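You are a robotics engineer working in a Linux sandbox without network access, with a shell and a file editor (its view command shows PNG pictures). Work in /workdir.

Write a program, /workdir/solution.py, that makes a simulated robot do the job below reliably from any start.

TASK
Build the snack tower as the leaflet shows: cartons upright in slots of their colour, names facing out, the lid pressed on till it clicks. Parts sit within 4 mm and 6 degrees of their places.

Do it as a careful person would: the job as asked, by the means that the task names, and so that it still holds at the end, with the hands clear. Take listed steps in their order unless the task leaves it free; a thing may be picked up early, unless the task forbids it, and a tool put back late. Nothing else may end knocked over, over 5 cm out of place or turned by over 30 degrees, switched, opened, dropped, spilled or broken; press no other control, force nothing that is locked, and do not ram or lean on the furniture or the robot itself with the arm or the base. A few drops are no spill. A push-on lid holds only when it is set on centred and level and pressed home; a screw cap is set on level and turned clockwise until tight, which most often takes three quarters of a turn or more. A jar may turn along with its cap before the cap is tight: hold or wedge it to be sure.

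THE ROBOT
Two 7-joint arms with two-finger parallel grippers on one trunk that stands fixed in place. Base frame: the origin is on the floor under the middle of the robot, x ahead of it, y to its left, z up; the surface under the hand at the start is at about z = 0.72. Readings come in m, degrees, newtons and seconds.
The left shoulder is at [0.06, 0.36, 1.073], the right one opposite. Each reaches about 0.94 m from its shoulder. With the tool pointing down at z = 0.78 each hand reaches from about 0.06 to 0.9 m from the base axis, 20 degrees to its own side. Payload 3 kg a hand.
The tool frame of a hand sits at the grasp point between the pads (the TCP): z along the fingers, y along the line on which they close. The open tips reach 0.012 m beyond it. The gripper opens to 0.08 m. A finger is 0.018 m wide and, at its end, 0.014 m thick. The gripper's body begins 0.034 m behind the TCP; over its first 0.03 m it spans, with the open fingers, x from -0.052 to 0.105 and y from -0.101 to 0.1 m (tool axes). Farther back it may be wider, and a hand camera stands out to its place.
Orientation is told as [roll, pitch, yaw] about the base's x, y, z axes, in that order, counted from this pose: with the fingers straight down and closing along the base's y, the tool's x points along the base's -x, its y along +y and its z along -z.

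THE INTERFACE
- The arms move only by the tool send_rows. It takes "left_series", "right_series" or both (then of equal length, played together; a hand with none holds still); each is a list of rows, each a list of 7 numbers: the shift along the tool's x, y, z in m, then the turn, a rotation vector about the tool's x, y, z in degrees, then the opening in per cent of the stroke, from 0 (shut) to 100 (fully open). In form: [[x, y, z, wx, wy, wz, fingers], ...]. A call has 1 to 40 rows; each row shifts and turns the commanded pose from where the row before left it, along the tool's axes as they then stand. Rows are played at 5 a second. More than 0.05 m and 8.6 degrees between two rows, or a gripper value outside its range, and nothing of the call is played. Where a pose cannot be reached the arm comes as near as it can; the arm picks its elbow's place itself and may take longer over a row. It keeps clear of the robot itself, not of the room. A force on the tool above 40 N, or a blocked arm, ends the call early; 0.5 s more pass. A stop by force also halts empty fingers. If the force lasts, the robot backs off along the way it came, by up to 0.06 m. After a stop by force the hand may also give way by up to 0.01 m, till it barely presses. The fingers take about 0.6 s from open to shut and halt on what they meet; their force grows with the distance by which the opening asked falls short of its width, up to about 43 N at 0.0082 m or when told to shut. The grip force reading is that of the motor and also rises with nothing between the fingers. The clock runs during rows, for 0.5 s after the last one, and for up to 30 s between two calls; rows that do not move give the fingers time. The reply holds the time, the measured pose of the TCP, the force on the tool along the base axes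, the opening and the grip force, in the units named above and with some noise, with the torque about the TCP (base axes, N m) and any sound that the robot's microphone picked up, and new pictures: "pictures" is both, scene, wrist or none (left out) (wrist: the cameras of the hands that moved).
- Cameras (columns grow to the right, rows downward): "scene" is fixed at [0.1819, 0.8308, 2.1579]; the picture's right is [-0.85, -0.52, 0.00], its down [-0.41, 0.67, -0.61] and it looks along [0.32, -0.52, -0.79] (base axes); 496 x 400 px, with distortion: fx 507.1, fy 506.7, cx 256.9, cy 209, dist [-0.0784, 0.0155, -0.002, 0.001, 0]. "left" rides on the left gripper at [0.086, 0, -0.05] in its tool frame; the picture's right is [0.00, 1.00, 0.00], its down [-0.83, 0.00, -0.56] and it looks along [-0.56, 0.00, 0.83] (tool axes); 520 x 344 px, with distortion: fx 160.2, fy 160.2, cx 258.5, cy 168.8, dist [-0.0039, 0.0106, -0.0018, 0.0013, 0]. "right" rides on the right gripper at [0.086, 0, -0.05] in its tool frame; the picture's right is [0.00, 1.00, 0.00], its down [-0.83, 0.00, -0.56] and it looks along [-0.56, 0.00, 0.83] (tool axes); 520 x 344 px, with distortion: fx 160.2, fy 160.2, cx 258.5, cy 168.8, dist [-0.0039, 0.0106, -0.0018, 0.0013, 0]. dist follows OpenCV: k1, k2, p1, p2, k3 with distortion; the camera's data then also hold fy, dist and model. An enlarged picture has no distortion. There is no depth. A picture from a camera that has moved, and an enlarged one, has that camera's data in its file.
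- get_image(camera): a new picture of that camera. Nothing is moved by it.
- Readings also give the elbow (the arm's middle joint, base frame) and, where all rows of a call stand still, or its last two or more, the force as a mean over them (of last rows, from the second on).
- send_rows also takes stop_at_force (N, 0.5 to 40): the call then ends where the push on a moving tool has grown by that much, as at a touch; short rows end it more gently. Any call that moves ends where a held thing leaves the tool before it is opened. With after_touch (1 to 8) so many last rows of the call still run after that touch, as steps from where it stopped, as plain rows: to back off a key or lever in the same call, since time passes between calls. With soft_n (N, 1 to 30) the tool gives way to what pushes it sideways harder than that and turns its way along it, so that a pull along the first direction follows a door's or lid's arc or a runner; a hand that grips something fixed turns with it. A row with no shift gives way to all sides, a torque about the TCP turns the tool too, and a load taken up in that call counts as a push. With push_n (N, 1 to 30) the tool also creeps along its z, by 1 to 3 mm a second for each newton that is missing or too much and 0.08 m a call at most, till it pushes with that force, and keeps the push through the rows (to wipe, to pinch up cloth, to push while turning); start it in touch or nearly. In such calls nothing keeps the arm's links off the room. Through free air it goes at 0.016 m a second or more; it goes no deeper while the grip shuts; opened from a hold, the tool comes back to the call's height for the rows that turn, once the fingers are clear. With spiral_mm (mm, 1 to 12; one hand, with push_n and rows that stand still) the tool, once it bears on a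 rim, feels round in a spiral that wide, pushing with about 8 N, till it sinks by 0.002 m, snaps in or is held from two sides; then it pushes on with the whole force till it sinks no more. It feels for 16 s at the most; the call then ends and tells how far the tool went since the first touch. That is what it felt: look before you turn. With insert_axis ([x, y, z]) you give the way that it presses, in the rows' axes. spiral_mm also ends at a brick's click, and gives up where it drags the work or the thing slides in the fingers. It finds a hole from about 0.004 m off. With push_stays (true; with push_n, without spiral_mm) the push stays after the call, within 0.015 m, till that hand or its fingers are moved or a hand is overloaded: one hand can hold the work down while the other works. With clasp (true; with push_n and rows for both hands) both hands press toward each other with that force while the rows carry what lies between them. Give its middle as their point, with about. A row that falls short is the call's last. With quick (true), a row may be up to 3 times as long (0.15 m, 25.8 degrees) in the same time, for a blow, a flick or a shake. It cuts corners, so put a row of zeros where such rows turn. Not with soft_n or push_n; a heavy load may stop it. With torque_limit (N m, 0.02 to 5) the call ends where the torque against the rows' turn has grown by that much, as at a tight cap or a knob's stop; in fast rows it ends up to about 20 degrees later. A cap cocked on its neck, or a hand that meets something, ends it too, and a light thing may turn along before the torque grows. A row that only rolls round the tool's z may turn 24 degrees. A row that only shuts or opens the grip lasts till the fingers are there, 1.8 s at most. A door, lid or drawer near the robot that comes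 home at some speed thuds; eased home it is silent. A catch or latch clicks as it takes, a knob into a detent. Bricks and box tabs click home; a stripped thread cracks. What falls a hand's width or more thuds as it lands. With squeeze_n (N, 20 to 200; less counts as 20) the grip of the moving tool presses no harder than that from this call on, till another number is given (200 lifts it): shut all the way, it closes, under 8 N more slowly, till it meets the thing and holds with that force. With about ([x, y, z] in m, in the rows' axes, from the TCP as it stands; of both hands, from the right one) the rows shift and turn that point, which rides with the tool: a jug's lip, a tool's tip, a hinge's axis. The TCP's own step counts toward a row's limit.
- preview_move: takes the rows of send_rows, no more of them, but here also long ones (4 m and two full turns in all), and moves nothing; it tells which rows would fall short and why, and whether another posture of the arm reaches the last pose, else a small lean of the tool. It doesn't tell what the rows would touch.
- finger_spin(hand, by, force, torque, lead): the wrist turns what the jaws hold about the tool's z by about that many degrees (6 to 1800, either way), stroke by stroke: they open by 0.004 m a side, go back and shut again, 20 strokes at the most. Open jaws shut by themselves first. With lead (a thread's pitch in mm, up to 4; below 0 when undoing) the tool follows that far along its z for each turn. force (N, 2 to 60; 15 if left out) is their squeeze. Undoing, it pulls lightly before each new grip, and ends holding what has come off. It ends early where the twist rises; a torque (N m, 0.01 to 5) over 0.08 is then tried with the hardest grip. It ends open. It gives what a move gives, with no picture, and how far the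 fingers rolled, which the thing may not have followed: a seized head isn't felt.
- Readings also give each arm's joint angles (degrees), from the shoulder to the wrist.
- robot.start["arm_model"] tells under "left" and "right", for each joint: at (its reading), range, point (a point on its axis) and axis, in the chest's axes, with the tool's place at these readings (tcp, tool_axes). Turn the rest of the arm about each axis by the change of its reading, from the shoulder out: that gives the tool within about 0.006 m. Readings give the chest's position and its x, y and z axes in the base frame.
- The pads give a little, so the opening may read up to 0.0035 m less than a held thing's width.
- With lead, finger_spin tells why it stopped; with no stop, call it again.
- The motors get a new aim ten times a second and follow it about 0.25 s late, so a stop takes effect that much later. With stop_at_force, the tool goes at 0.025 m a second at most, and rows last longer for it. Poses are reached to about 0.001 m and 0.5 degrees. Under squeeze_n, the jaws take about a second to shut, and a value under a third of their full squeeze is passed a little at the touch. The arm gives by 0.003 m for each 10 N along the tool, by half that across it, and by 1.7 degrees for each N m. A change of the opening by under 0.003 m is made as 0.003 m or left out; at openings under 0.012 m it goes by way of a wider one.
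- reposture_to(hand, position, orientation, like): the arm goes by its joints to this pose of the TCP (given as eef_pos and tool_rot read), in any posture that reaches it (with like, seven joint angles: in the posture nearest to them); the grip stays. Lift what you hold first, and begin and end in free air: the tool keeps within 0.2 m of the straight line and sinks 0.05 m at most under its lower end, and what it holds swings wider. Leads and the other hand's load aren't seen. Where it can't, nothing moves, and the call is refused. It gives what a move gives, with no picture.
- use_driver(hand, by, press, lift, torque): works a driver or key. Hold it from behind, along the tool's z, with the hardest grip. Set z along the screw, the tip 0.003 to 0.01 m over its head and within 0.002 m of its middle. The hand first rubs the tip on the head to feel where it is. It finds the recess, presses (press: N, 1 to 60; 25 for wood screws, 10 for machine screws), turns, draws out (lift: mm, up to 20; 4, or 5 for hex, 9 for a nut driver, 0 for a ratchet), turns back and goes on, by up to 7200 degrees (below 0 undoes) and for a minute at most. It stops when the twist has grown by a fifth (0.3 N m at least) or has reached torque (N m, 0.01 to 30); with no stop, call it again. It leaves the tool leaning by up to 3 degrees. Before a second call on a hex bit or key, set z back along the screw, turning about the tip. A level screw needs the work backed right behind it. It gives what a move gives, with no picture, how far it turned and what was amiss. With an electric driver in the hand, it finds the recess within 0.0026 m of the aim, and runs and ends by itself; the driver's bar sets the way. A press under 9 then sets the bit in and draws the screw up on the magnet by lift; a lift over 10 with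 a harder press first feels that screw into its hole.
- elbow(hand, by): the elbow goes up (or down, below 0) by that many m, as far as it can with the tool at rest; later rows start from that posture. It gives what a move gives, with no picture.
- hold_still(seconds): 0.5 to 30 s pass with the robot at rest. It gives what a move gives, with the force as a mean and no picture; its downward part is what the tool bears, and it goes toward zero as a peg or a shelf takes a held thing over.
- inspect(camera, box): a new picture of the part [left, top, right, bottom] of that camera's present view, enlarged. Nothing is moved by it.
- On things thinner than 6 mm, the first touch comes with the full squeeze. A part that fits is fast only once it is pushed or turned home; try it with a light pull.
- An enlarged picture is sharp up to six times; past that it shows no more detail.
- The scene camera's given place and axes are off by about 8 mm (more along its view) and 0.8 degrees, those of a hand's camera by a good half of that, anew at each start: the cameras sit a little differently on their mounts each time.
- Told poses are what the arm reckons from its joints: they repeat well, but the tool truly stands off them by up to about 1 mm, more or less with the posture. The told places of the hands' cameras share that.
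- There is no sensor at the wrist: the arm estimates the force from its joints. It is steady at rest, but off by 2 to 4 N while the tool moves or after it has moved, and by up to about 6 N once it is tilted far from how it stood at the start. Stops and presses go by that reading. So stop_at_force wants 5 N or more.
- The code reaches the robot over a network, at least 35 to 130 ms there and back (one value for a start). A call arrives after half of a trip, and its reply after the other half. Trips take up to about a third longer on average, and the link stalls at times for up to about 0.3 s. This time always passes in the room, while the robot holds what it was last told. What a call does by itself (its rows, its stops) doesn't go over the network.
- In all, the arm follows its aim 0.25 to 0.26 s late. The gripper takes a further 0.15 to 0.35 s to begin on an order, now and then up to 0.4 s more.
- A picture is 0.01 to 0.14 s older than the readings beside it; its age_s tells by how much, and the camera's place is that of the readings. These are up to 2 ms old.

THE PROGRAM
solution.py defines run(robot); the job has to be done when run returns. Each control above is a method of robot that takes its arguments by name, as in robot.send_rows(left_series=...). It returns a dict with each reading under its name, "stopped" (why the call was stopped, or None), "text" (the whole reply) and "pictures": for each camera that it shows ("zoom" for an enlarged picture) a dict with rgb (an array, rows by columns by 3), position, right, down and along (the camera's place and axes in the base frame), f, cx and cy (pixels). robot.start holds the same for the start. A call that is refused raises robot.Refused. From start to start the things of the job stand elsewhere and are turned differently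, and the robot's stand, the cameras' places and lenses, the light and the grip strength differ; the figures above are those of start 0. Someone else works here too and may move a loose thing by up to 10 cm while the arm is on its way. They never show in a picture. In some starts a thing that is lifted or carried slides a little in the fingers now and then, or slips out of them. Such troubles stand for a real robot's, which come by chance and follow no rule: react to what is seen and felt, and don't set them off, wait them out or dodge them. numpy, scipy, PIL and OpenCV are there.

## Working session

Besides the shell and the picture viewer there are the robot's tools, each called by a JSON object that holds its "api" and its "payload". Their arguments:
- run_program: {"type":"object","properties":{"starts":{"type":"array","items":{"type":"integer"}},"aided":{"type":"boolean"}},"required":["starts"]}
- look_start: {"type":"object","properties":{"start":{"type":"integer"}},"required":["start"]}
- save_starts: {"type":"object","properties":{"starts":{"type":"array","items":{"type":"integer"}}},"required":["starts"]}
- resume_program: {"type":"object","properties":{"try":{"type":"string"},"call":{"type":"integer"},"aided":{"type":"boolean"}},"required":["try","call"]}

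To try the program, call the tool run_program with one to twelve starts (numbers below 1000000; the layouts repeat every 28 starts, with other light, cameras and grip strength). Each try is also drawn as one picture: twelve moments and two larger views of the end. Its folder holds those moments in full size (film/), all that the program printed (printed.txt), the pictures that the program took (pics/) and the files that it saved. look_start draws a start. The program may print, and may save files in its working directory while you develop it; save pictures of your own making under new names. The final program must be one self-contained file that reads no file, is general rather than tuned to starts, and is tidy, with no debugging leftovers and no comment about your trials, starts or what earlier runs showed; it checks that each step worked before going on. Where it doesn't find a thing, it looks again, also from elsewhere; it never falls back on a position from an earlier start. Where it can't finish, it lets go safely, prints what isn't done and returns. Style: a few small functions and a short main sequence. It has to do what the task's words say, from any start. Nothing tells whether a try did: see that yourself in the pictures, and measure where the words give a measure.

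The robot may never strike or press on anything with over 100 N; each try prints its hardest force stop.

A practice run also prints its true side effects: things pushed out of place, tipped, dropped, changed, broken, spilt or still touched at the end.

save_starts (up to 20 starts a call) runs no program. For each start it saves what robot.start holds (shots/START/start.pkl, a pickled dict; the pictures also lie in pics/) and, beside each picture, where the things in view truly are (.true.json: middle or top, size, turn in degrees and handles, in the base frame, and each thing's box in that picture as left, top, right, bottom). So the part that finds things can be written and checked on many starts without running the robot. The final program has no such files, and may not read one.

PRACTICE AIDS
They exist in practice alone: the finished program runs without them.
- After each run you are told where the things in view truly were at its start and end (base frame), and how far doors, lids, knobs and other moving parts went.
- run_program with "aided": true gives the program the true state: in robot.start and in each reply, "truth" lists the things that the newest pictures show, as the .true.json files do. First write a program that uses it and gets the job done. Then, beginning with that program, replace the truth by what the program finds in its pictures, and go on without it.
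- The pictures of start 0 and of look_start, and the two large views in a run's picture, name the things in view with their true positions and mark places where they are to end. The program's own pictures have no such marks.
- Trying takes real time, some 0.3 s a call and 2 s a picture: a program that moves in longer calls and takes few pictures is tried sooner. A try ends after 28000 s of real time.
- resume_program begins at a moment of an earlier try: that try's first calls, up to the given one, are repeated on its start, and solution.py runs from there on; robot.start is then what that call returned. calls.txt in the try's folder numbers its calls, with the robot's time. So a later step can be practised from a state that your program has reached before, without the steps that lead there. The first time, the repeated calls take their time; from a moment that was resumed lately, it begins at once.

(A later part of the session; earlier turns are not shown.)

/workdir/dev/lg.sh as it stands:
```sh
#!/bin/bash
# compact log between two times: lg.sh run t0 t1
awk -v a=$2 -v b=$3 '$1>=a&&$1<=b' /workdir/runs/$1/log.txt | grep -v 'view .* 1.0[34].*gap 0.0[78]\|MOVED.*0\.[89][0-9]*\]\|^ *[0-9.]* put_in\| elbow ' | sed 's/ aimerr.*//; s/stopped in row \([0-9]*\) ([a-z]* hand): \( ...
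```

```bash
cd /workdir; grep "RAISED\|take \|heard: [a-z]" runs/033_start87/log.txt | sed 's/ call [0-9]*$//' | cut -c1-150 | head -24; dev/lg.sh 033_start87 170 400 | cut -c1-150 | head -70; cat dev/gaps.py
```

```text
  73.1 take yellow cost 0.2 side -1 tilt 0 w20 (0.5769 0.1236 0.7200 y-69.4 t0.0) -> 2 (0.7013 -0.0595 0.7260 y-123.1 t0.0)
 119.2 take yellow cost 1.9 side -1 tilt 30 w52 (0.5991 -0.1097 0.7200 y37.9 t0.0) -> 0 (0.7522 -0.1596 0.7260 y-3.0 t0.0)
 143.7 take yellow cost 3.1 side 1 tilt 10 w52 (0.8023 0.0486 0.7200 y-63.1 t0.0) -> None (0.7350 0.1050 0.7200 y60.0 t0.0)
 175.2 take yellow cost 2.9 side 1 tilt 30 w20 (0.7339 0.1041 0.7200 y60.5 t0.0) -> 1 (0.8138 -0.0653 0.7260 y116.9 t0.0)
 200.5 take green cost 0.1 side -1 tilt 0 w20 (0.6492 0.1027 0.7200 y67.7 t0.0) -> 1 (0.7599 -0.0304 0.7260 y176.9 t0.0)
 221.7     !call 102 right stopped: None heard: crack F [-0.9, -0.2, 0.3] [0.6486, 0.1037, 0.7955] gap 0.0157
 238.4 take green cost 1.5 side -1 tilt 20 w20 (0.5838 0.0497 0.7200 y101.4 t0.0) -> 2 (0.6977 -0.1244 0.7260 y-63.1 t0.0)
 253.5     !call 119 right stopped: None heard: crack F [-1.3, -0.4, 3.8] [0.5835, 0.05, 0.7973] gap 0.0151
 277.2 take green cost 13.1 side 1 tilt 30 w52 (0.8947 0.1019 0.7200 y62.7 t0.0) -> None (0.8250 0.1050 0.7200 y0.0 t0.0)
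 305.2 take green cost 10.2 side 1 tilt 10 w20 (0.8249 0.1066 0.7200 y-0.4 t0.0) -> None (0.8250 0.1050 0.7200 y0.0 t0.0)
 322.6 take green cost 10.2 side 1 tilt 10 w20 (0.8244 0.1043 0.7200 y-0.3 t0.0) -> None (0.8250 0.1050 0.7200 y0.0 t0.0)
 337.7 take green cost 10.2 side 1 tilt 10 w20 (0.8254 0.1038 0.7200 y-0.3 t0.0) -> None (0.8250 0.1050 0.7200 y0.0 t0.0)
 352.1 take green cost 10.2 side 1 tilt 10 w20 (0.8268 0.1048 0.7200 y-3.6 t0.0) -> None (0.8250 0.1050 0.7200 y0.0 t0.0)
 367.0 take green cost 10.2 side 1 tilt 10 w20 (0.8246 0.1051 0.7200 y-3.5 t0.0) -> None (0.8250 0.1050 0.7200 y0.0 t0.0)
 381.9 take green cost 10.2 side 1 tilt 10 w20 (0.8252 0.1053 0.7200 y-0.2 t0.0) -> None (0.8250 0.1050 0.7200 y0.0 t0.0)
 396.5 take green cost 10.2 side 1 tilt 10 w20 (0.8244 0.1043 0.7200 y-0.2 t0.0) -> None (0.8250 0.1050 0.7200 y0.0 t0.0)
 411.6 take green cost 10.2 side 1 tilt 10 w20 (0.8256 0.1051 0.7200 y-3.7 t0.0) -> None (0.8250 0.1050 0.7200 y0.0 t0.0)
 426.6 take green cost 10.2 side 1 tilt 10 w20 (0.8252 0.1051 0.7200 y-0.1 t0.0) -> None (0.8250 0.1050 0.7200 y0.0 t0.0)
 441.5 take green cost 10.2 side 1 tilt 10 w20 (0.8246 0.1050 0.7200 y-3.5 t0.0) -> None (0.8250 0.1050 0.7200 y0.0 t0.0)
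 456.3 take green cost 10.2 side 1 tilt 10 w20 (0.8256 0.1052 0.7200 y-3.6 t0.0) -> None (0.8250 0.1050 0.7200 y0.0 t0.0)
 470.6 take green cost 10.2 side 1 tilt 10 w20 (0.8257 0.1056 0.7200 y-3.3 t0.0) -> None (0.8250 0.1050 0.7200 y0.0 t0.0)
 484.9 take green cost 10.2 side 1 tilt 10 w20 (0.8256 0.1042 0.7200 y0.1 t0.0) -> None (0.8250 0.1050 0.7200 y0.0 t0.0)
 499.9 take green cost 10.2 side 1 tilt 10 w20 (0.8261 0.1046 0.7200 y-3.8 t0.0) -> None (0.8250 0.1050 0.7200 y0.0 t0.0)
 507.9     !call 309 left stopped: None heard: crack F [0.6, 2.1, 4.7] [0.8261, 0.1045, 0.7968] gap 0.0157
175 v24 c79 e24  confirm yellow 0.77 [-1.5 0.8 0.0 | 0.0 0.0 0.1] ERR [-0.1 -0.9 0. ] yaw 0 tilt 0/0
 colour yellow 0.43 1
 colour yellow 0.57 1
 colour yellow 0.57 1
 colour yellow 0.43 1
 take yellow cost 2.9 side 1 tilt 30 w20 (0.7339 0.1041 0.7200 y60.5 t0.0) -> 1 (0.8138 -0.0653 0.7260 y116.9 t0.0) call 7
179 v25 c81 e38  confirm yellow 0.99 [-1.0 -0.5 0.0 | 0.0 0.0 0.2] ERR [-0.1 -2. 0. ] yaw 1 tilt 0/0
188 v26 c86 e7  measure_load yellow 0.93 [-0.1 -0.2 -0.4 | -0.0 0.0 -0.1] ERR [ 1.3 -1.9 0.7] yaw -0 tilt 0/0
 hold [-0.1 -0.2 -0.4 | -0.0 0.0 -0.1] ERR [ 1.3 -1.9 0.7] yaw -0 tilt 0/0
 confirm large tier 0.87 [0.5 -0.5 0.0 | 0.0 0.0 -0.1] ERR [ 0.9 -1.3 0. ] yaw -0 tilt 0/0
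193 v27 c89 e8  measure_load yellow 0.91 [-0.2 0.7 0.2 | 0.2 0.1 0.8] ERR [ 0.4 -1.7 0.4] yaw 1 tilt 0/0
 hold [-0.2 0.7 0.2 | 0.2 0.1 0.8] ERR [ 0.4 -1.7 0.4] yaw 1 tilt 0/0
200 v28 c95 e9  put_in yellow 0.78 [0.8 -0.5 -0.3 | -0.5 -0.0 0.1] ERR [ 0.1 -1.2 -0.3] yaw -0 tilt 0/0
 take green cost 0.1 side -1 tilt 0 w20 (0.6492 0.1027 0.7200 y67.7 t0.0) -> 1 (0.7599 -0.0304 0.7260 y176.9 t0.0) call 95
215 v29 c98 e7  confirm green 0.96 [1.0 0.1 0.0 | 0.0 0.0 -0.2] ERR [0.5 0.6 0. ] yaw -1 tilt 0/0
 !call 102 right None heard: crack F [-0.9, -0.2, 0.3] [0.6486, 0.1037, 0.7955] gap 0.0157
226 v30 c104 e37  measure_load green 0.96 [0.0 1.8 1.8 | 0.1 -0.0 -0.0] ERR [-0.5 -1.3 1. ] yaw -0 tilt 0/0
 hold [0.0 1.8 1.8 | 0.1 -0.0 -0.0] ERR [-0.5 -1.3 1. ] yaw -0 tilt 0/0
 confirm large tier 0.89 [-0.7 0.4 0.0 | 0.0 0.0 0.1] ERR [ 0.2 -0.9 0. ] yaw -0 tilt 0/0
231 v31 c107 e37  measure_load green 0.96 [0.0 0.6 -1.3 | 0.1 0.1 -0.4] ERR [-1.2 -2.8 0.1] yaw -0 tilt 0/0
 hold [0.0 0.6 -1.3 | 0.1 0.1 -0.4] ERR [-1.2 -2.8 0.1] yaw -0 tilt 0/0
238 v32 c113 e38  put_in green 0.74 [-0.4 -0.5 -0.2 | -0.3 0.4 0.4] ERR [-0.7 -1.8 -0.2] yaw 0 tilt 0/0
 take green cost 1.5 side -1 tilt 20 w20 (0.5838 0.0497 0.7200 y101.4 t0.0) -> 2 (0.6977 -0.1244 0.7260 y-63.1 t0.0) call
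246 v33 c115 e25  confirm green 0.96 [-0.2 0.5 0.0 | 0.0 0.0 -1.2] ERR [ 0.4 -0.7 0. ] yaw -1 tilt 0/0
 !call 119 right None heard: crack F [-1.3, -0.4, 3.8] [0.5835, 0.05, 0.7973] gap 0.0151
261 v34 c121 e8  measure_load green 0.75 [-0.1 0.8 2.6 | 0.1 0.0 0.7] ERR [ 1. -0.3 3.9] yaw 1 tilt 0/0
 hold [-0.1 0.8 2.6 | 0.1 0.0 0.7] ERR [ 1. -0.3 3.9] yaw 1 tilt 0/0
 confirm large tier 0.82 [-0.1 0.0 0.0 | 0.0 0.0 0.1] ERR [ 0.1 -0.9 0. ] yaw 0 tilt 0/0
266 v35 c124 e15  measure_load green 0.92 [-0.0 1.5 -0.5 | -0.4 -0.0 -0.1] ERR [2.9 0.8 3.5] yaw 0 tilt 0/1
 hold [-0.0 1.5 -0.5 | -0.4 -0.0 -0.1] ERR [2.9 0.8 3.5] yaw 0 tilt 0/1
 !call 126 right row 8 the force on the tool F [-0.3, -0.3, -0.4] [0.6956, -0.1258, 0.8032] gap 0.0151
277 v36 c134 e12  put_in green 0.70 [0.1 -1.8 -0.2 | 0.5 -0.6 0.8] ERR [-1.4 -1.1 -0.2] yaw 1 tilt 0/1
 take green cost 13.1 side 1 tilt 30 w52 (0.8947 0.1019 0.7200 y62.7 t0.0) -> None (0.8250 0.1050 0.7200 y0.0 t0.0) call 1
290 v37 c137 e1  confirm green 1.00 [0.0 -2.5 0.0 | 0.0 0.0 -1.1] ERR [ 2.9 -1.2 0. ] yaw -0 tilt 0/0
 put_down call 140
299 v38 c142 e37  measure_load green 0.90 [0.5 -0.1 0.8 | -0.1 -0.3 -0.0] ERR [ 0.4 -1.7 0.6] yaw -0 tilt 1/0
 hold [0.5 -0.1 0.8 | -0.1 -0.3 -0.0] ERR [ 0.4 -1.7 0.6] yaw -0 tilt 1/0
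305 v39 c147 e37  confirm green 0.85 [-0.6 1.8 0.0 | 0.0 0.0 -0.4] ERR [-1.1 -1.4 0. ] yaw -0 tilt 0/0
 take green cost 10.2 side 1 tilt 10 w20 (0.8249 0.1066 0.7200 y-0.4 t0.0) -> None (0.8250 0.1050 0.7200 y0.0 t0.0) call 1
309 v40 c149 e18  confirm green 0.89 [2.5 0.9 0.0 | 0.0 0.0 0.2] ERR [ 1.4 -0.4 0. ] yaw -0 tilt 0/0
 put_down call 152
316 v41 c154 e17  measure_load green 1.00 [0.2 0.3 -0.2 | 0.1 -0.1 -0.1] ERR [ 1.6 0.2 -0.4] yaw -0 tilt 0/0
 hold [0.2 0.3 -0.2 | 0.1 -0.1 -0.1] ERR [ 1.6 0.2 -0.4] yaw -0 tilt 0/0
322 v42 c159 e18  confirm green 0.59 [-0.8 -0.9 0.0 | 0.0 0.0 -0.1] ERR [ 0.4 -0.7 0. ] yaw -0 tilt 0/0
 colour green 0.54 1
 colour green 0.29 1
 take green cost 10.2 side 1 tilt 10 w20 (0.8244 0.1043 0.7200 y-0.3 t0.0) -> None (0.8250 0.1050 0.7200 y0.0 t0.0) call 1
324 v43 c161 e17  confirm green 0.57 [-0.2 -0.2 0.0 | 0.0 0.0 0.1] ERR [ 0.2 -0.9 0. ] yaw -0 tilt 0/0
 colour green 0.56 1
 colour green 0.41 1
 put_down call 164
331 v44 c166 e17  measure_load green 0.97 [0.1 0.7 -0.7 | 0.1 -0.0 -0.2] ERR [ 0.9 0.3 -0.2] yaw -0 tilt 0/0
 hold [0.1 0.7 -0.7 | 0.1 -0.0 -0.2] ERR [ 0.9 0.3 -0.2] yaw -0 tilt 0/0
337 v45 c171 e16  confirm green 0.60 [0.3 -1.9 0.0 | 0.0 0.0 -0.1] ERR [ 0.4 -1.2 0. ] yaw -0 tilt 0/0
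 colour green 0.53 1
 colour green 0.40 1
 take green cost 10.2 side 1 tilt 10 w20 (0.8254 0.1038 0.7200 y-0.3 t0.0) -> None (0.8250 0.1050 0.7200 y0.0 t0.0) call 1
339 v46 c173 e16  confirm green 0.62 [-0.3 0.0 0.0 | 0.0 0.0 0.0] ERR [ 0.1 -1.1 0. ] yaw -0 tilt 0/0
 colour green 0.57 1
 colour green 0.42 1
 put_down call 176
346 v47 c178 e16  measure_load green 0.91 [0.2 0.2 -0.6 | -0.0 -0.1 -0.2] ERR [-0.2 0.1 -0.2] yaw -0 tilt 0/0
 hold [0.2 0.2 -0.6 | -0.0 -0.1 -0.2] ERR [-0.2 0.1 -0.2] yaw -0 tilt 0/0
352 v48 c183 e20  confirm green 0.57 [1.6 -0.4 0.0 | 0.0 0.0 -3.5] ERR [ 1.8 -0.2 0. ] yaw -4 tilt 0/0
 colour green 0.56 1
 colour green 0.40 1
 take green cost 10.2 side 1 tilt 10 w20 (0.8268 0.1048 0.7200 y-3.6 t0.0) -> None (0.8250 0.1050 0.7200 y0.0 t0.0) call 1
354 v49 c185 e17  confirm green 0.72 [-0.9 -0.8 0.0 | 0.0 0.0 3.4] ERR [ 0.8 -0.9 0. ] yaw -0 tilt 0/0
 colour green 0.56 1
 colour green 0.29 1
import sys,re,glob
for r in sys.argv[1:]:
    o=[];k=None
    for l in open(f'{r}/log.txt'):
        w=l.split()
        if w[1:2]==['take']: k=(w[2],w[9] if len(w)>9 else '',w[6])
        if ' view ' in l: g=float(re.search(r'gap ([0-9.]+)',l)[1])
        if 'crack' in l.split('heard')[-1][:12] and 'heard' in l: o.append('CRACK')
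        if 'fit measure_load' in l and k:
            if k[0][0] in 'ygp': o.append('%s%s%s:%.1f'%(k[0][0],k[1][1:],'L' if k[2]=='1' else 'R',g*1000))
            k=None
    print(r.split('/')[-1],*o)
```

```bash
cd /workdir && wc -l src/*.py && cat src/40_arm.py
```

```text
  161 src/10_geometry.py
  187 src/20_vision.py
  189 src/25_find.py
   93 src/30_reach.py
  156 src/40_arm.py
  239 src/50_plan.py
  397 src/60_job.py
 1422 total
# ---------------------------------------------------------------- moving

FRAIL = 0.045  # across this much a carton cracks at a second squeeze


class Surprise(Exception):
    """Things are not as they were last seen."""


class Stuck(Exception):
    """The job can't go on."""


def glide(side, start, end, step=0.03, turn=7.5):
    """Poses from start to end; the hand turns the way round that its last joint allows."""
    yaws = [yaw_of(pose @ DOWN) for pose in (start, end)]
    leans = [Rotation.from_matrix((pose @ DOWN @ frame(yaw=-yaw))[:3, :3]).as_rotvec()
             for pose, yaw in zip((start, end), yaws)]
    spin = side * (posture(side, end)[4] - posture(side, start)[4])
    spin += wrap(yaws[1] - yaws[0] - spin)
    shift, lean = end[:3, 3] - start[:3, 3], leans[1] - leans[0]
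    angle = np.hypot(spin, np.degrees(np.linalg.norm(lean)))
    count = int(max(np.linalg.norm(shift) / step, angle / turn)) + 1
    return [nudge(np.r_[start[:3, 3] + t * shift, leans[0] + t * lean]) @ frame(yaw=yaws[0] + t * spin) @ DOWN
            for t in np.arange(1, count + 1) / count]


def within_reach(side, poses, spare=0.0):
    """The poses, drawn toward the shoulder where they lie too far out."""
    poses = np.array(poses)
    for _ in range(3):
        inward = unit([0.06, 0.36 * side] - poses[:, :2, 3])
        poses[:, :2, 3] += inward * np.maximum(spare - posture(side, poses)[2], 0)[:, None]
    return poses


def route(side, start, end, balls, solids):
    """Up, across and down, at the least height that keeps the hand and its load clear."""
    lowest, best = max(start[2, 3], end[2, 3]), (-np.inf, None)
    for height in np.arange(lowest, max(lowest, 1.16) + 0.001, 0.02):
        tops = [raised(pose, height - pose[2, 3]) for pose in (start, end)]
        way = within_reach(side, [tops[0], *glide(side, *tops, 0.008, 3)])
        gaps, steps = clearance(side, way, balls, solids), 0.002 * np.arange(len(way))
        ends = np.maximum(gaps[[0, -1]], 0.004) - 0.003
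        spare = (gaps - np.minimum(np.minimum(ends[0] + steps, ends[1] + steps[::-1]), 0.02)).min()
        if spare > best[0] + 0.002 or spare >= 0:
            best = spare, tops
        if spare >= 0:
            break
    corners = [start, *best[1], end]
    legs = [glide(side, a, b) for a, b in zip(corners, corners[1:]) if not np.allclose(a, b, atol=1e-4)]
    return [*within_reach(side, [start] + [pose for leg in legs for pose in leg + leg[-1:]])[1:-1], end]


class Arm:
    def __init__(self, robot, name):
        self.robot, self.name, self.side = robot, name, SIDES[name]
        self.reply, self.heard = robot.start, ""
        self.aim, self.opening = self.pose(), self.gap()
        self.first_pose = self.aim
        self.mount = np.eye(4)  # how the camera truly sits against its told place
        self.grey = None  # how it shows the table
        self.load, self.hold = None, None  # the part in the fingers, and the tool's pose in that part's frame
        self.way_back = None  # the move that would return it
        self.home = frame(0.45, 0.52 * self.side, 1.11) @ DOWN

    def pose(self):
        roll, pitch, yaw = self.reply[self.name + "_tool_rot"]
        return frame(*self.reply[self.name + "_eef_pos"], yaw, pitch, roll) @ DOWN

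    def gap(self):
        return self.reply[self.name + "_finger_gap"]

    def force(self):
        return self.reply[self.name + "_ft_force"][2]

    def holds(self):
        return self.gap() - self.opening > 0.0006

    def play(self, poses, **options):
        """Sends the tool through the poses; tells whether it got through without a stop."""
        rows = []
        for a, b in zip([self.aim, *poses], poses):
            step = inv(a) @ b
            turn = Rotation.from_matrix(step[:3, :3]).as_rotvec(degrees=True)
            rows.append(np.r_[step[:3, 3], turn, np.clip(self.opening / 0.0008, 0, 100)].tolist())
        for first in range(0, len(rows), 40):
            self.reply = self.robot.send_rows(**{self.name + "_series": rows[first:first + 40]}, **options)
            self.heard += self.reply.get("heard") or ""
            if self.reply["stopped"]:
                self.aim = self.pose()
                return False
        off = change_of(inv(poses[-1]) @ self.pose())
        self.aim = poses[-1] @ nudge(off * (1 if np.linalg.norm(off[:3]) > 0.002 else 0.25))
        return True

    def slide(self, end, step=0.02, **options):
        """A straight move."""
        return self.play(glide(self.side, self.aim, end, step, step * 350) + [end], **options)

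    def fingers(self, opening, **options):
        self.opening = opening
        self.play([self.aim], **options)

    def grasp(self, kind, width):
        """Shuts the fingers on a part; on a carton step by step, and only so far that it stays whole."""
        if kind not in CARTONS:
            return self.fingers(0, squeeze_n=200)
        for opening in np.arange(width - 0.0045, 0.008, -0.003):
            self.fingers(opening, squeeze_n=20)
            if self.gap() - opening > 0.002 or width > FRAIL:
                break

    def travel(self, end, solids):
        """Goes to the pose clear of the solids, and arrives with the elbow up, where the arm is truest."""
        if not self.play(route(self.side, self.aim, end, self.balls(), solids)):
            raise Surprise(self.reply["stopped"])
        if apart(self.aim, end)[0] > 0.025:
            self.reply = self.robot.reposture_to(hand=self.name, position=self.home[:3, 3].tolist(), orientation=[0, 0, 0],
                                                 like=list(self.robot.start[self.name + "_joint angles"]))
            self.aim = self.pose()
            raise Surprise(f"the {self.name} arm fell short")
        if np.linalg.norm(posture(self.side, end)[1] - self.reply[self.name + "_elbow"]) > 0.06:
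            self.reply = self.robot.elbow(hand=self.name, by=0.2)
            self.aim = self.pose()
            self.slide(end)

    def balls(self):
        """Balls that fill the hand and what it carries, in the tool's frame."""
        balls = hand_balls(max(self.gap(), self.opening))
        if self.load:
            rim = apply(inv(self.hold), outline(self.load)[0][::3, 0])
            balls = np.vstack([balls, np.c_[rim, np.full(len(rim), 0.004)]])
        return balls

    def look(self, at=None):
        """The camera's whole view, or an enlarged part of it around a point."""
        box = [0, 0, 520, 344]
        if at is not None:
            u, v = map(int, np.clip(self.view_from(self.pose()).project(at[None])[0], (100, 66), (420, 278)))
            box = [u - 100, v - 66, u + 100, v + 66]
        picture = self.robot.inspect(camera=self.name, box=box)["pictures"]["zoom"]
        if self.load:
            self.load.pose = self.pose() @ inv(self.hold)
        return View(self, picture, self.pose(), self.gap())

    def view_from(self, pose):
        """The view, as far as its geometry goes, that the camera would have with the tool at this pose."""
        picture = dict(self.robot.start["pictures"][self.name])
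        first = self.first_pose
        for key in ("right", "down", "along"):
            picture[key] = (pose @ inv(first))[:3, :3] @ picture[key]
        picture["position"] = apply(pose @ inv(first), np.array([picture["position"]]))[0]
        return View(self, picture, pose, self.gap())
```

```bash
cd /workdir && cat src/50_plan.py
```

```text
# ---------------------------------------------------------------- planning

PICK_PLAY, RELEASE_PLAY = 0.011, 0.006  # how much wider than the part the fingers open
DETOUR = 5.0  # the cost of setting a part down on the way
ORDER = ["large tier", *STEPS]
TIER_RIM = np.vstack([ring(0.092, 0.01)[::2, 0], [(x, -0.111, 0.01) for x in np.linspace(-0.028, 0.028, 5)]])
Move = namedtuple("Move", "cost part grip end seat", defaults=[None] * 4)
NO_MOVE = Move(np.inf)


def grip_table(rows):
    return np.rec.array([(side, *row) for side in SIDES.values() for row in rows],
                        [("side", int), ("hold", float, (4, 4)), ("width", float), ("cost", float)])


@cache
def grips(kind):
    """Ways to hold a standing part squarely: the arm's side, the tool's pose in the part's frame, ..."""
    height, widths, most = GRIPS[kind]
    return grip_table([(frame(z=height, yaw=turn, pitch=tilt) @ DOWN, width, (tilt / 22) ** 2)
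                       for turn, width in widths.items() for tilt in range(-most, most + 1, 10)])


@cache
def skew_grips(kind):
    """Ways to take a box by its corners: good for lifting it out of a tight place, not for putting it in."""
    width, depth, _, _ = SHAPES[kind][0]
    rows = [(frame(x=shift, z=GRIPS[kind][0], yaw=turn + skew, pitch=tilt) @ DOWN,
             abs(frame(yaw=turn + skew)[:2, 1]) @ [width, depth], 2 + (tilt / 35) ** 2 + (skew / 20) ** 2 + 60 * abs(shift))
            for turn, skew, tilt in product(range(0, 360, 90), range(-30, 31, 5), range(-55, 56, 5))
            for shift in ((0,) if turn % 180 or width == depth else (-0.01, 0, 0.01))]
    return grip_table([row for row in rows if kind not in CARTONS or row[1] < FRAIL or np.isclose(row[1], width)])


@cache
def lying_grips(kind):
    """Ways to take a fallen box: from above or leaning over one end, with the fingertips clear of the table."""
    width, depth, _, height = SHAPES[kind][0]
    leans = [*product([height - 0.012], range(35, 106, 10)), *product([height / 2], range(70, 111, 10)),
             *product([0.012], range(75, 146, 10))]
    return grip_table([(frame(z=along, yaw=turn) @ frame(x=side * out, pitch=side * tilt) @ DOWN, between,
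                        2 * (along < height - 0.012) + 60 * out)
                       for turn, (between, across) in zip(range(0, 360, 90), [(depth, width), (width, depth)] * 2)
                       for out in {max(0.0165 - across / 2, 0), max(0.0165 - across / 2, across / 2 - 0.008)}
                       for side in (-1, 1) for along, tilt in leans])


def grips_for(part, skew=False):
    return (lying_grips if part.fallen() else skew_grips if skew else grips)(part.kind)


def best_move(part, ends, solids, seat=None, extra=0, skew=False):
    """The cheapest way to bring the part to one of the end poses."""
    ways = grips_for(part, skew)
    take = efforts(ways, [part.pose], PICK_PLAY, solids)[0]
    best = np.argsort(take)[:max(np.isfinite(take).sum(), 1)][:16 if skew else 120]
    costs = take[best] + efforts(ways[best], ends, RELEASE_PLAY, solids) + np.reshape(extra, (-1, 1))
    end, way = np.unravel_index(costs.argmin(), costs.shape)
    return Move(costs.min(), part, ways[best[way]], ends[end], seat)


def cheapest(moves):
    return min(moves, key=lambda move: move.cost, default=NO_MOVE)


def alike(kind, pose):
    """The poses in which a part fills a seat equally well."""
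    count = SYMMETRY.get(kind, 1)
    return [pose @ frame(yaw=360 * i / count) for i in range(count)]


def tower(base):
    """The parts of the finished tower on a large tier at this pose."""
    parts = [Part("large tier", base)]
    for kind, (holder, seats, _) in STEPS.items():
        under = next(part for part in parts if part.kind == holder)
        parts += [Part(kind, under.pose @ seat) for seat in seats]
    return parts


class Scene:
    """What stands where, and the moves that lead from there to the tower."""

    def __init__(self, parts):
        self.parts = parts
        self.ground = cv2.convexHull(np.float32([part.pose[:2, 3] for part in parts if part.kind in ORDER]))

    def solids(self, *but):
        return solids_of(self.parts, *but) + [(frame(), (4, 4, 0, TABLE - 0.002))]

    def one(self, kind):
        return next(part for part in self.parts if part.kind == kind)

    def loose(self, kinds=STEPS):
        return [part for part in self.parts if part.kind in kinds and part.seat is None]

    def fallen(self):
        return [part for part in self.parts if part.fallen()]

    def built(self):
        return [part for part in self.parts if part.seat is not None or part.kind == "large tier"]

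    def shift(self, part, pose):
        """Notes a part's new pose; the parts of the tower go together."""
        change = pose @ inv(part.pose)
        for moved in self.built() if part in self.built() else [part]:
            moved.pose = change @ moved.pose

    def open_seats(self, kind):
        holder, seats, _ = STEPS[kind]
        taken = [part.seat for part in self.parts if part.kind == kind]
        return {i: self.one(holder).pose @ seat for i, seat in enumerate(seats) if i not in taken}

    def outlook(self, kind, base, *but):
        """The solids as they will stand when this kind's time comes, and each grip's cost at each of its seats."""
        earlier, plan = ORDER[:ORDER.index(kind)], tower(base)
        solids = (self.solids(*but, *[part for part in self.parts if part.kind in [*earlier, kind]])
                  + solids_of(part for part in plan if part.kind in earlier))
        seats = [part for part in plan if part.kind == kind]
        return solids, np.array([efforts(grips(kind), alike(kind, seat.pose), RELEASE_PLAY,
                                         solids + solids_of(seats, seat)).min(0) for seat in seats])

    def onward(self, kind, poses, base):
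        """For each pose of a loose part, the cost of going from there into each seat when its time comes."""
        solids, give = self.outlook(kind, base)
        return (efforts(grips(kind), poses, PICK_PLAY, solids)[:, None] + give).min(-1)

    def free_places(self, part, keep_clear, radius):
        """A few poses among the parts on the table with room for this one and the fingers."""
        cells = AREA[::5, ::5].reshape(-1, 3)
        cells = cells[[cv2.pointPolygonTest(self.ground, tuple(cell[:2]), True) > -0.01 for cell in cells]]
        room = distance(cells + 0.015 * UP, solids_of(self.parts, part) + keep_clear) - radius
        worth = np.minimum(room, 0.05) - 0.05 * np.linalg.norm(cells - part.pose[:3, 3], axis=1)
        spots = []
        for i in np.argsort(-worth):
            if room[i] > 0.012 and len(spots) < 12 and all(np.linalg.norm(cells[i] - s) > 0.05 for s in spots):
                spots.append(cells[i])
        return [frame(*spot, yaw) for spot in spots for yaw in range(0, 360, 30 if part.kind in BOXES else 120)]

    def aside(self, part, seat=None, base=None, keep_clear=()):
        """The move to a free place from which the part can later go into the seat, or into any."""
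        base = self.one("large tier").pose if base is None else base
        ends = self.free_places(part, [(base, (0.24, None, 0, 1)), *keep_clear], SHAPES[part.kind][0][0] / 2)
        if not ends or part.kind == "topper" or part.fallen() and not part.read:
            return NO_MOVE
        later = np.minimum(self.onward(part.kind, ends, base), 2 * DETOUR)
        later = later.mean(1) / 2 if seat is None else later[:, seat]
        return cheapest(best_move(part, ends, self.solids(part), None, later, skew)
                        for skew in {False, part.kind in BOXES})

    def turn_round(self, part):
        """The move that lays a fallen box down where it is easier to stand up."""
        places, ways, solids = self.free_places(part, [], 0.045), grips_for(part), self.solids(part)
        ends = [laid(part.kind, place, turn + flip, top) for place in places
                for turn, _, top in rests(part.kind) for flip in (0, 180)]
        if not ends:
            return NO_MOVE
        ways = ways[ways.cost < 1]
        later = efforts(ways, ends, PICK_PLAY, solids) + efforts(ways, places, PICK_PLAY, solids).min(0)
        return best_move(part, ends, solids, None, later.min(1))

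    def unblock(self, part):
        """The move that sets a neighbour aside, for that grip of the part which is easiest to free."""
        near = [other for other in self.loose(ORDER[:-1]) if other is not part and apart(other.pose, part.pose)[0] < 0.25]
        costs = np.array([efforts(grips_for(part), [part.pose], PICK_PLAY, self.solids(part, *near) + extra)[0]
                          for extra in [[], *map(Part.solids, near)]])
        guilty = costs[1:] > costs[0] + 3
        room = [(upright(part.pose @ frame(z=0.04), TABLE), (0.24, None, 0, 1))]
        moves = [self.aside(other, keep_clear=room) if hinders.any() else NO_MOVE for other, hinders in zip(near, guilty)]
        prices = DETOUR + np.minimum([move.cost for move in moves], 6 * DETOUR)
        way = np.where(guilty.any(0), costs[0] + prices @ guilty, np.inf).argmin()
        move = cheapest(move for move, hinders in zip(moves, guilty[:, way]) if hinders)
        return move._replace(cost=move.cost + DETOUR)

    def stand_up(self, part):
        """The move to make now for a fallen box."""
        move, turn = self.aside(part), self.turn_round(part)
        move = cheapest([move, turn._replace(cost=turn.cost + DETOUR / 2)])
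        return move if move.cost < 3 * DETOUR else cheapest([move, self.unblock(part)])

    def next_move(self, kind):
        """The move to make now for this step: into a seat if it can be, else one that prepares it."""
        parts, seats = self.loose([kind]), self.open_seats(kind)
        extra = (0, 3) if kind == "topper" else 0  # its front is the side that faced the robot
        direct = {(part, i): best_move(part, alike(kind, seat), self.solids(part), i, extra)
                  for part in parts for i, seat in seats.items()}
        pairs = min((list(zip(order, seats)) for order in permutations(parts)),
                    key=lambda pairs: sum(min(direct[pair].cost, DETOUR + 2) for pair in pairs))
        move = cheapest(direct[pair] for pair in pairs)
        if move.cost > DETOUR:
            detour = cheapest(self.aside(part, i) for part, i in pairs)
            if detour.cost > DETOUR:
                detour = cheapest([detour, *map(self.unblock, parts)])
            move = move if move.cost < detour.cost + DETOUR / 2 else detour
        return move

    def rescue(self, kind):
        """The move for a part of a later step that the growing tower would shut in, if there is one."""
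        base = self.one("large tier").pose
        for part in self.loose(ORDER[ORDER.index(kind) + 1:]):
            if apart(part.pose, base)[0] < 0.22:
                now, later = [efforts(grips(part.kind), [part.pose], PICK_PLAY, solids).min()
                              for solids in (self.solids(part), self.outlook(part.kind, base, *self.loose())[0])]
                if later > max(now + 1, DETOUR - 1) and (move := self.aside(part)).cost < 2 * DETOUR:
                    return move
        return None

    def hardship(self, base, bound=np.inf):
        """The cost of the hardest seat of a tower on a large tier at this pose."""
        worst = 0
        for kind in ("green", "purple", "topper", "yellow", "column"):
            solids, give = self.outlook(kind, base, *self.loose())
            if kind == "topper":
                give = (give + efforts(grips(kind), [self.one(kind).pose], PICK_PLAY, solids)) / 2
            worst = max(worst, 2 * give.min(1).max())
            if worst >= bound:
                break
        return worst

    def tier_move(self):
        """The slide of the large tier that brings all seats in reach, if one is needed, and what is in its way."""
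        tier = self.one("large tier")
        best, in_way, options = Move(self.hardship(tier.pose)), [], []
        for x, y, turn in product(np.arange(-6, 1) * 0.015, np.arange(-2, 3) * 0.02, range(-60, 61, 20)):
            cost = 2.5 + np.hypot(x, y) / 0.05 + abs(turn) / 60
            if cost < best.cost:
                path = np.array([frame(t * x, t * y) @ tier.pose @ frame(yaw=t * turn) for t in (0.35, 0.7, 1)])
                hit = [part for part in self.parts if part is not tier and apart(part.pose, path[-1])[0] < 0.36
                       and distance(apply(path, TIER_RIM), part.solids()).min() < 0.006]
                if all(part.kind in ORDER[:-1] for part in hit):
                    options.append((cost + 2 * len(hit), path[-1], hit))
        for cost, end, hit in sorted(options, key=lambda option: option[0]):
            if cost + 0.5 < best.cost and (cost := cost + self.hardship(end, best.cost - cost)) < best.cost:
                move = best_move(tier, [end], self.solids(tier, *hit))
                if cost + move.cost / 2 < best.cost:
                    best, in_way = move._replace(cost=cost + move.cost / 2), hit
        return best, in_way
```

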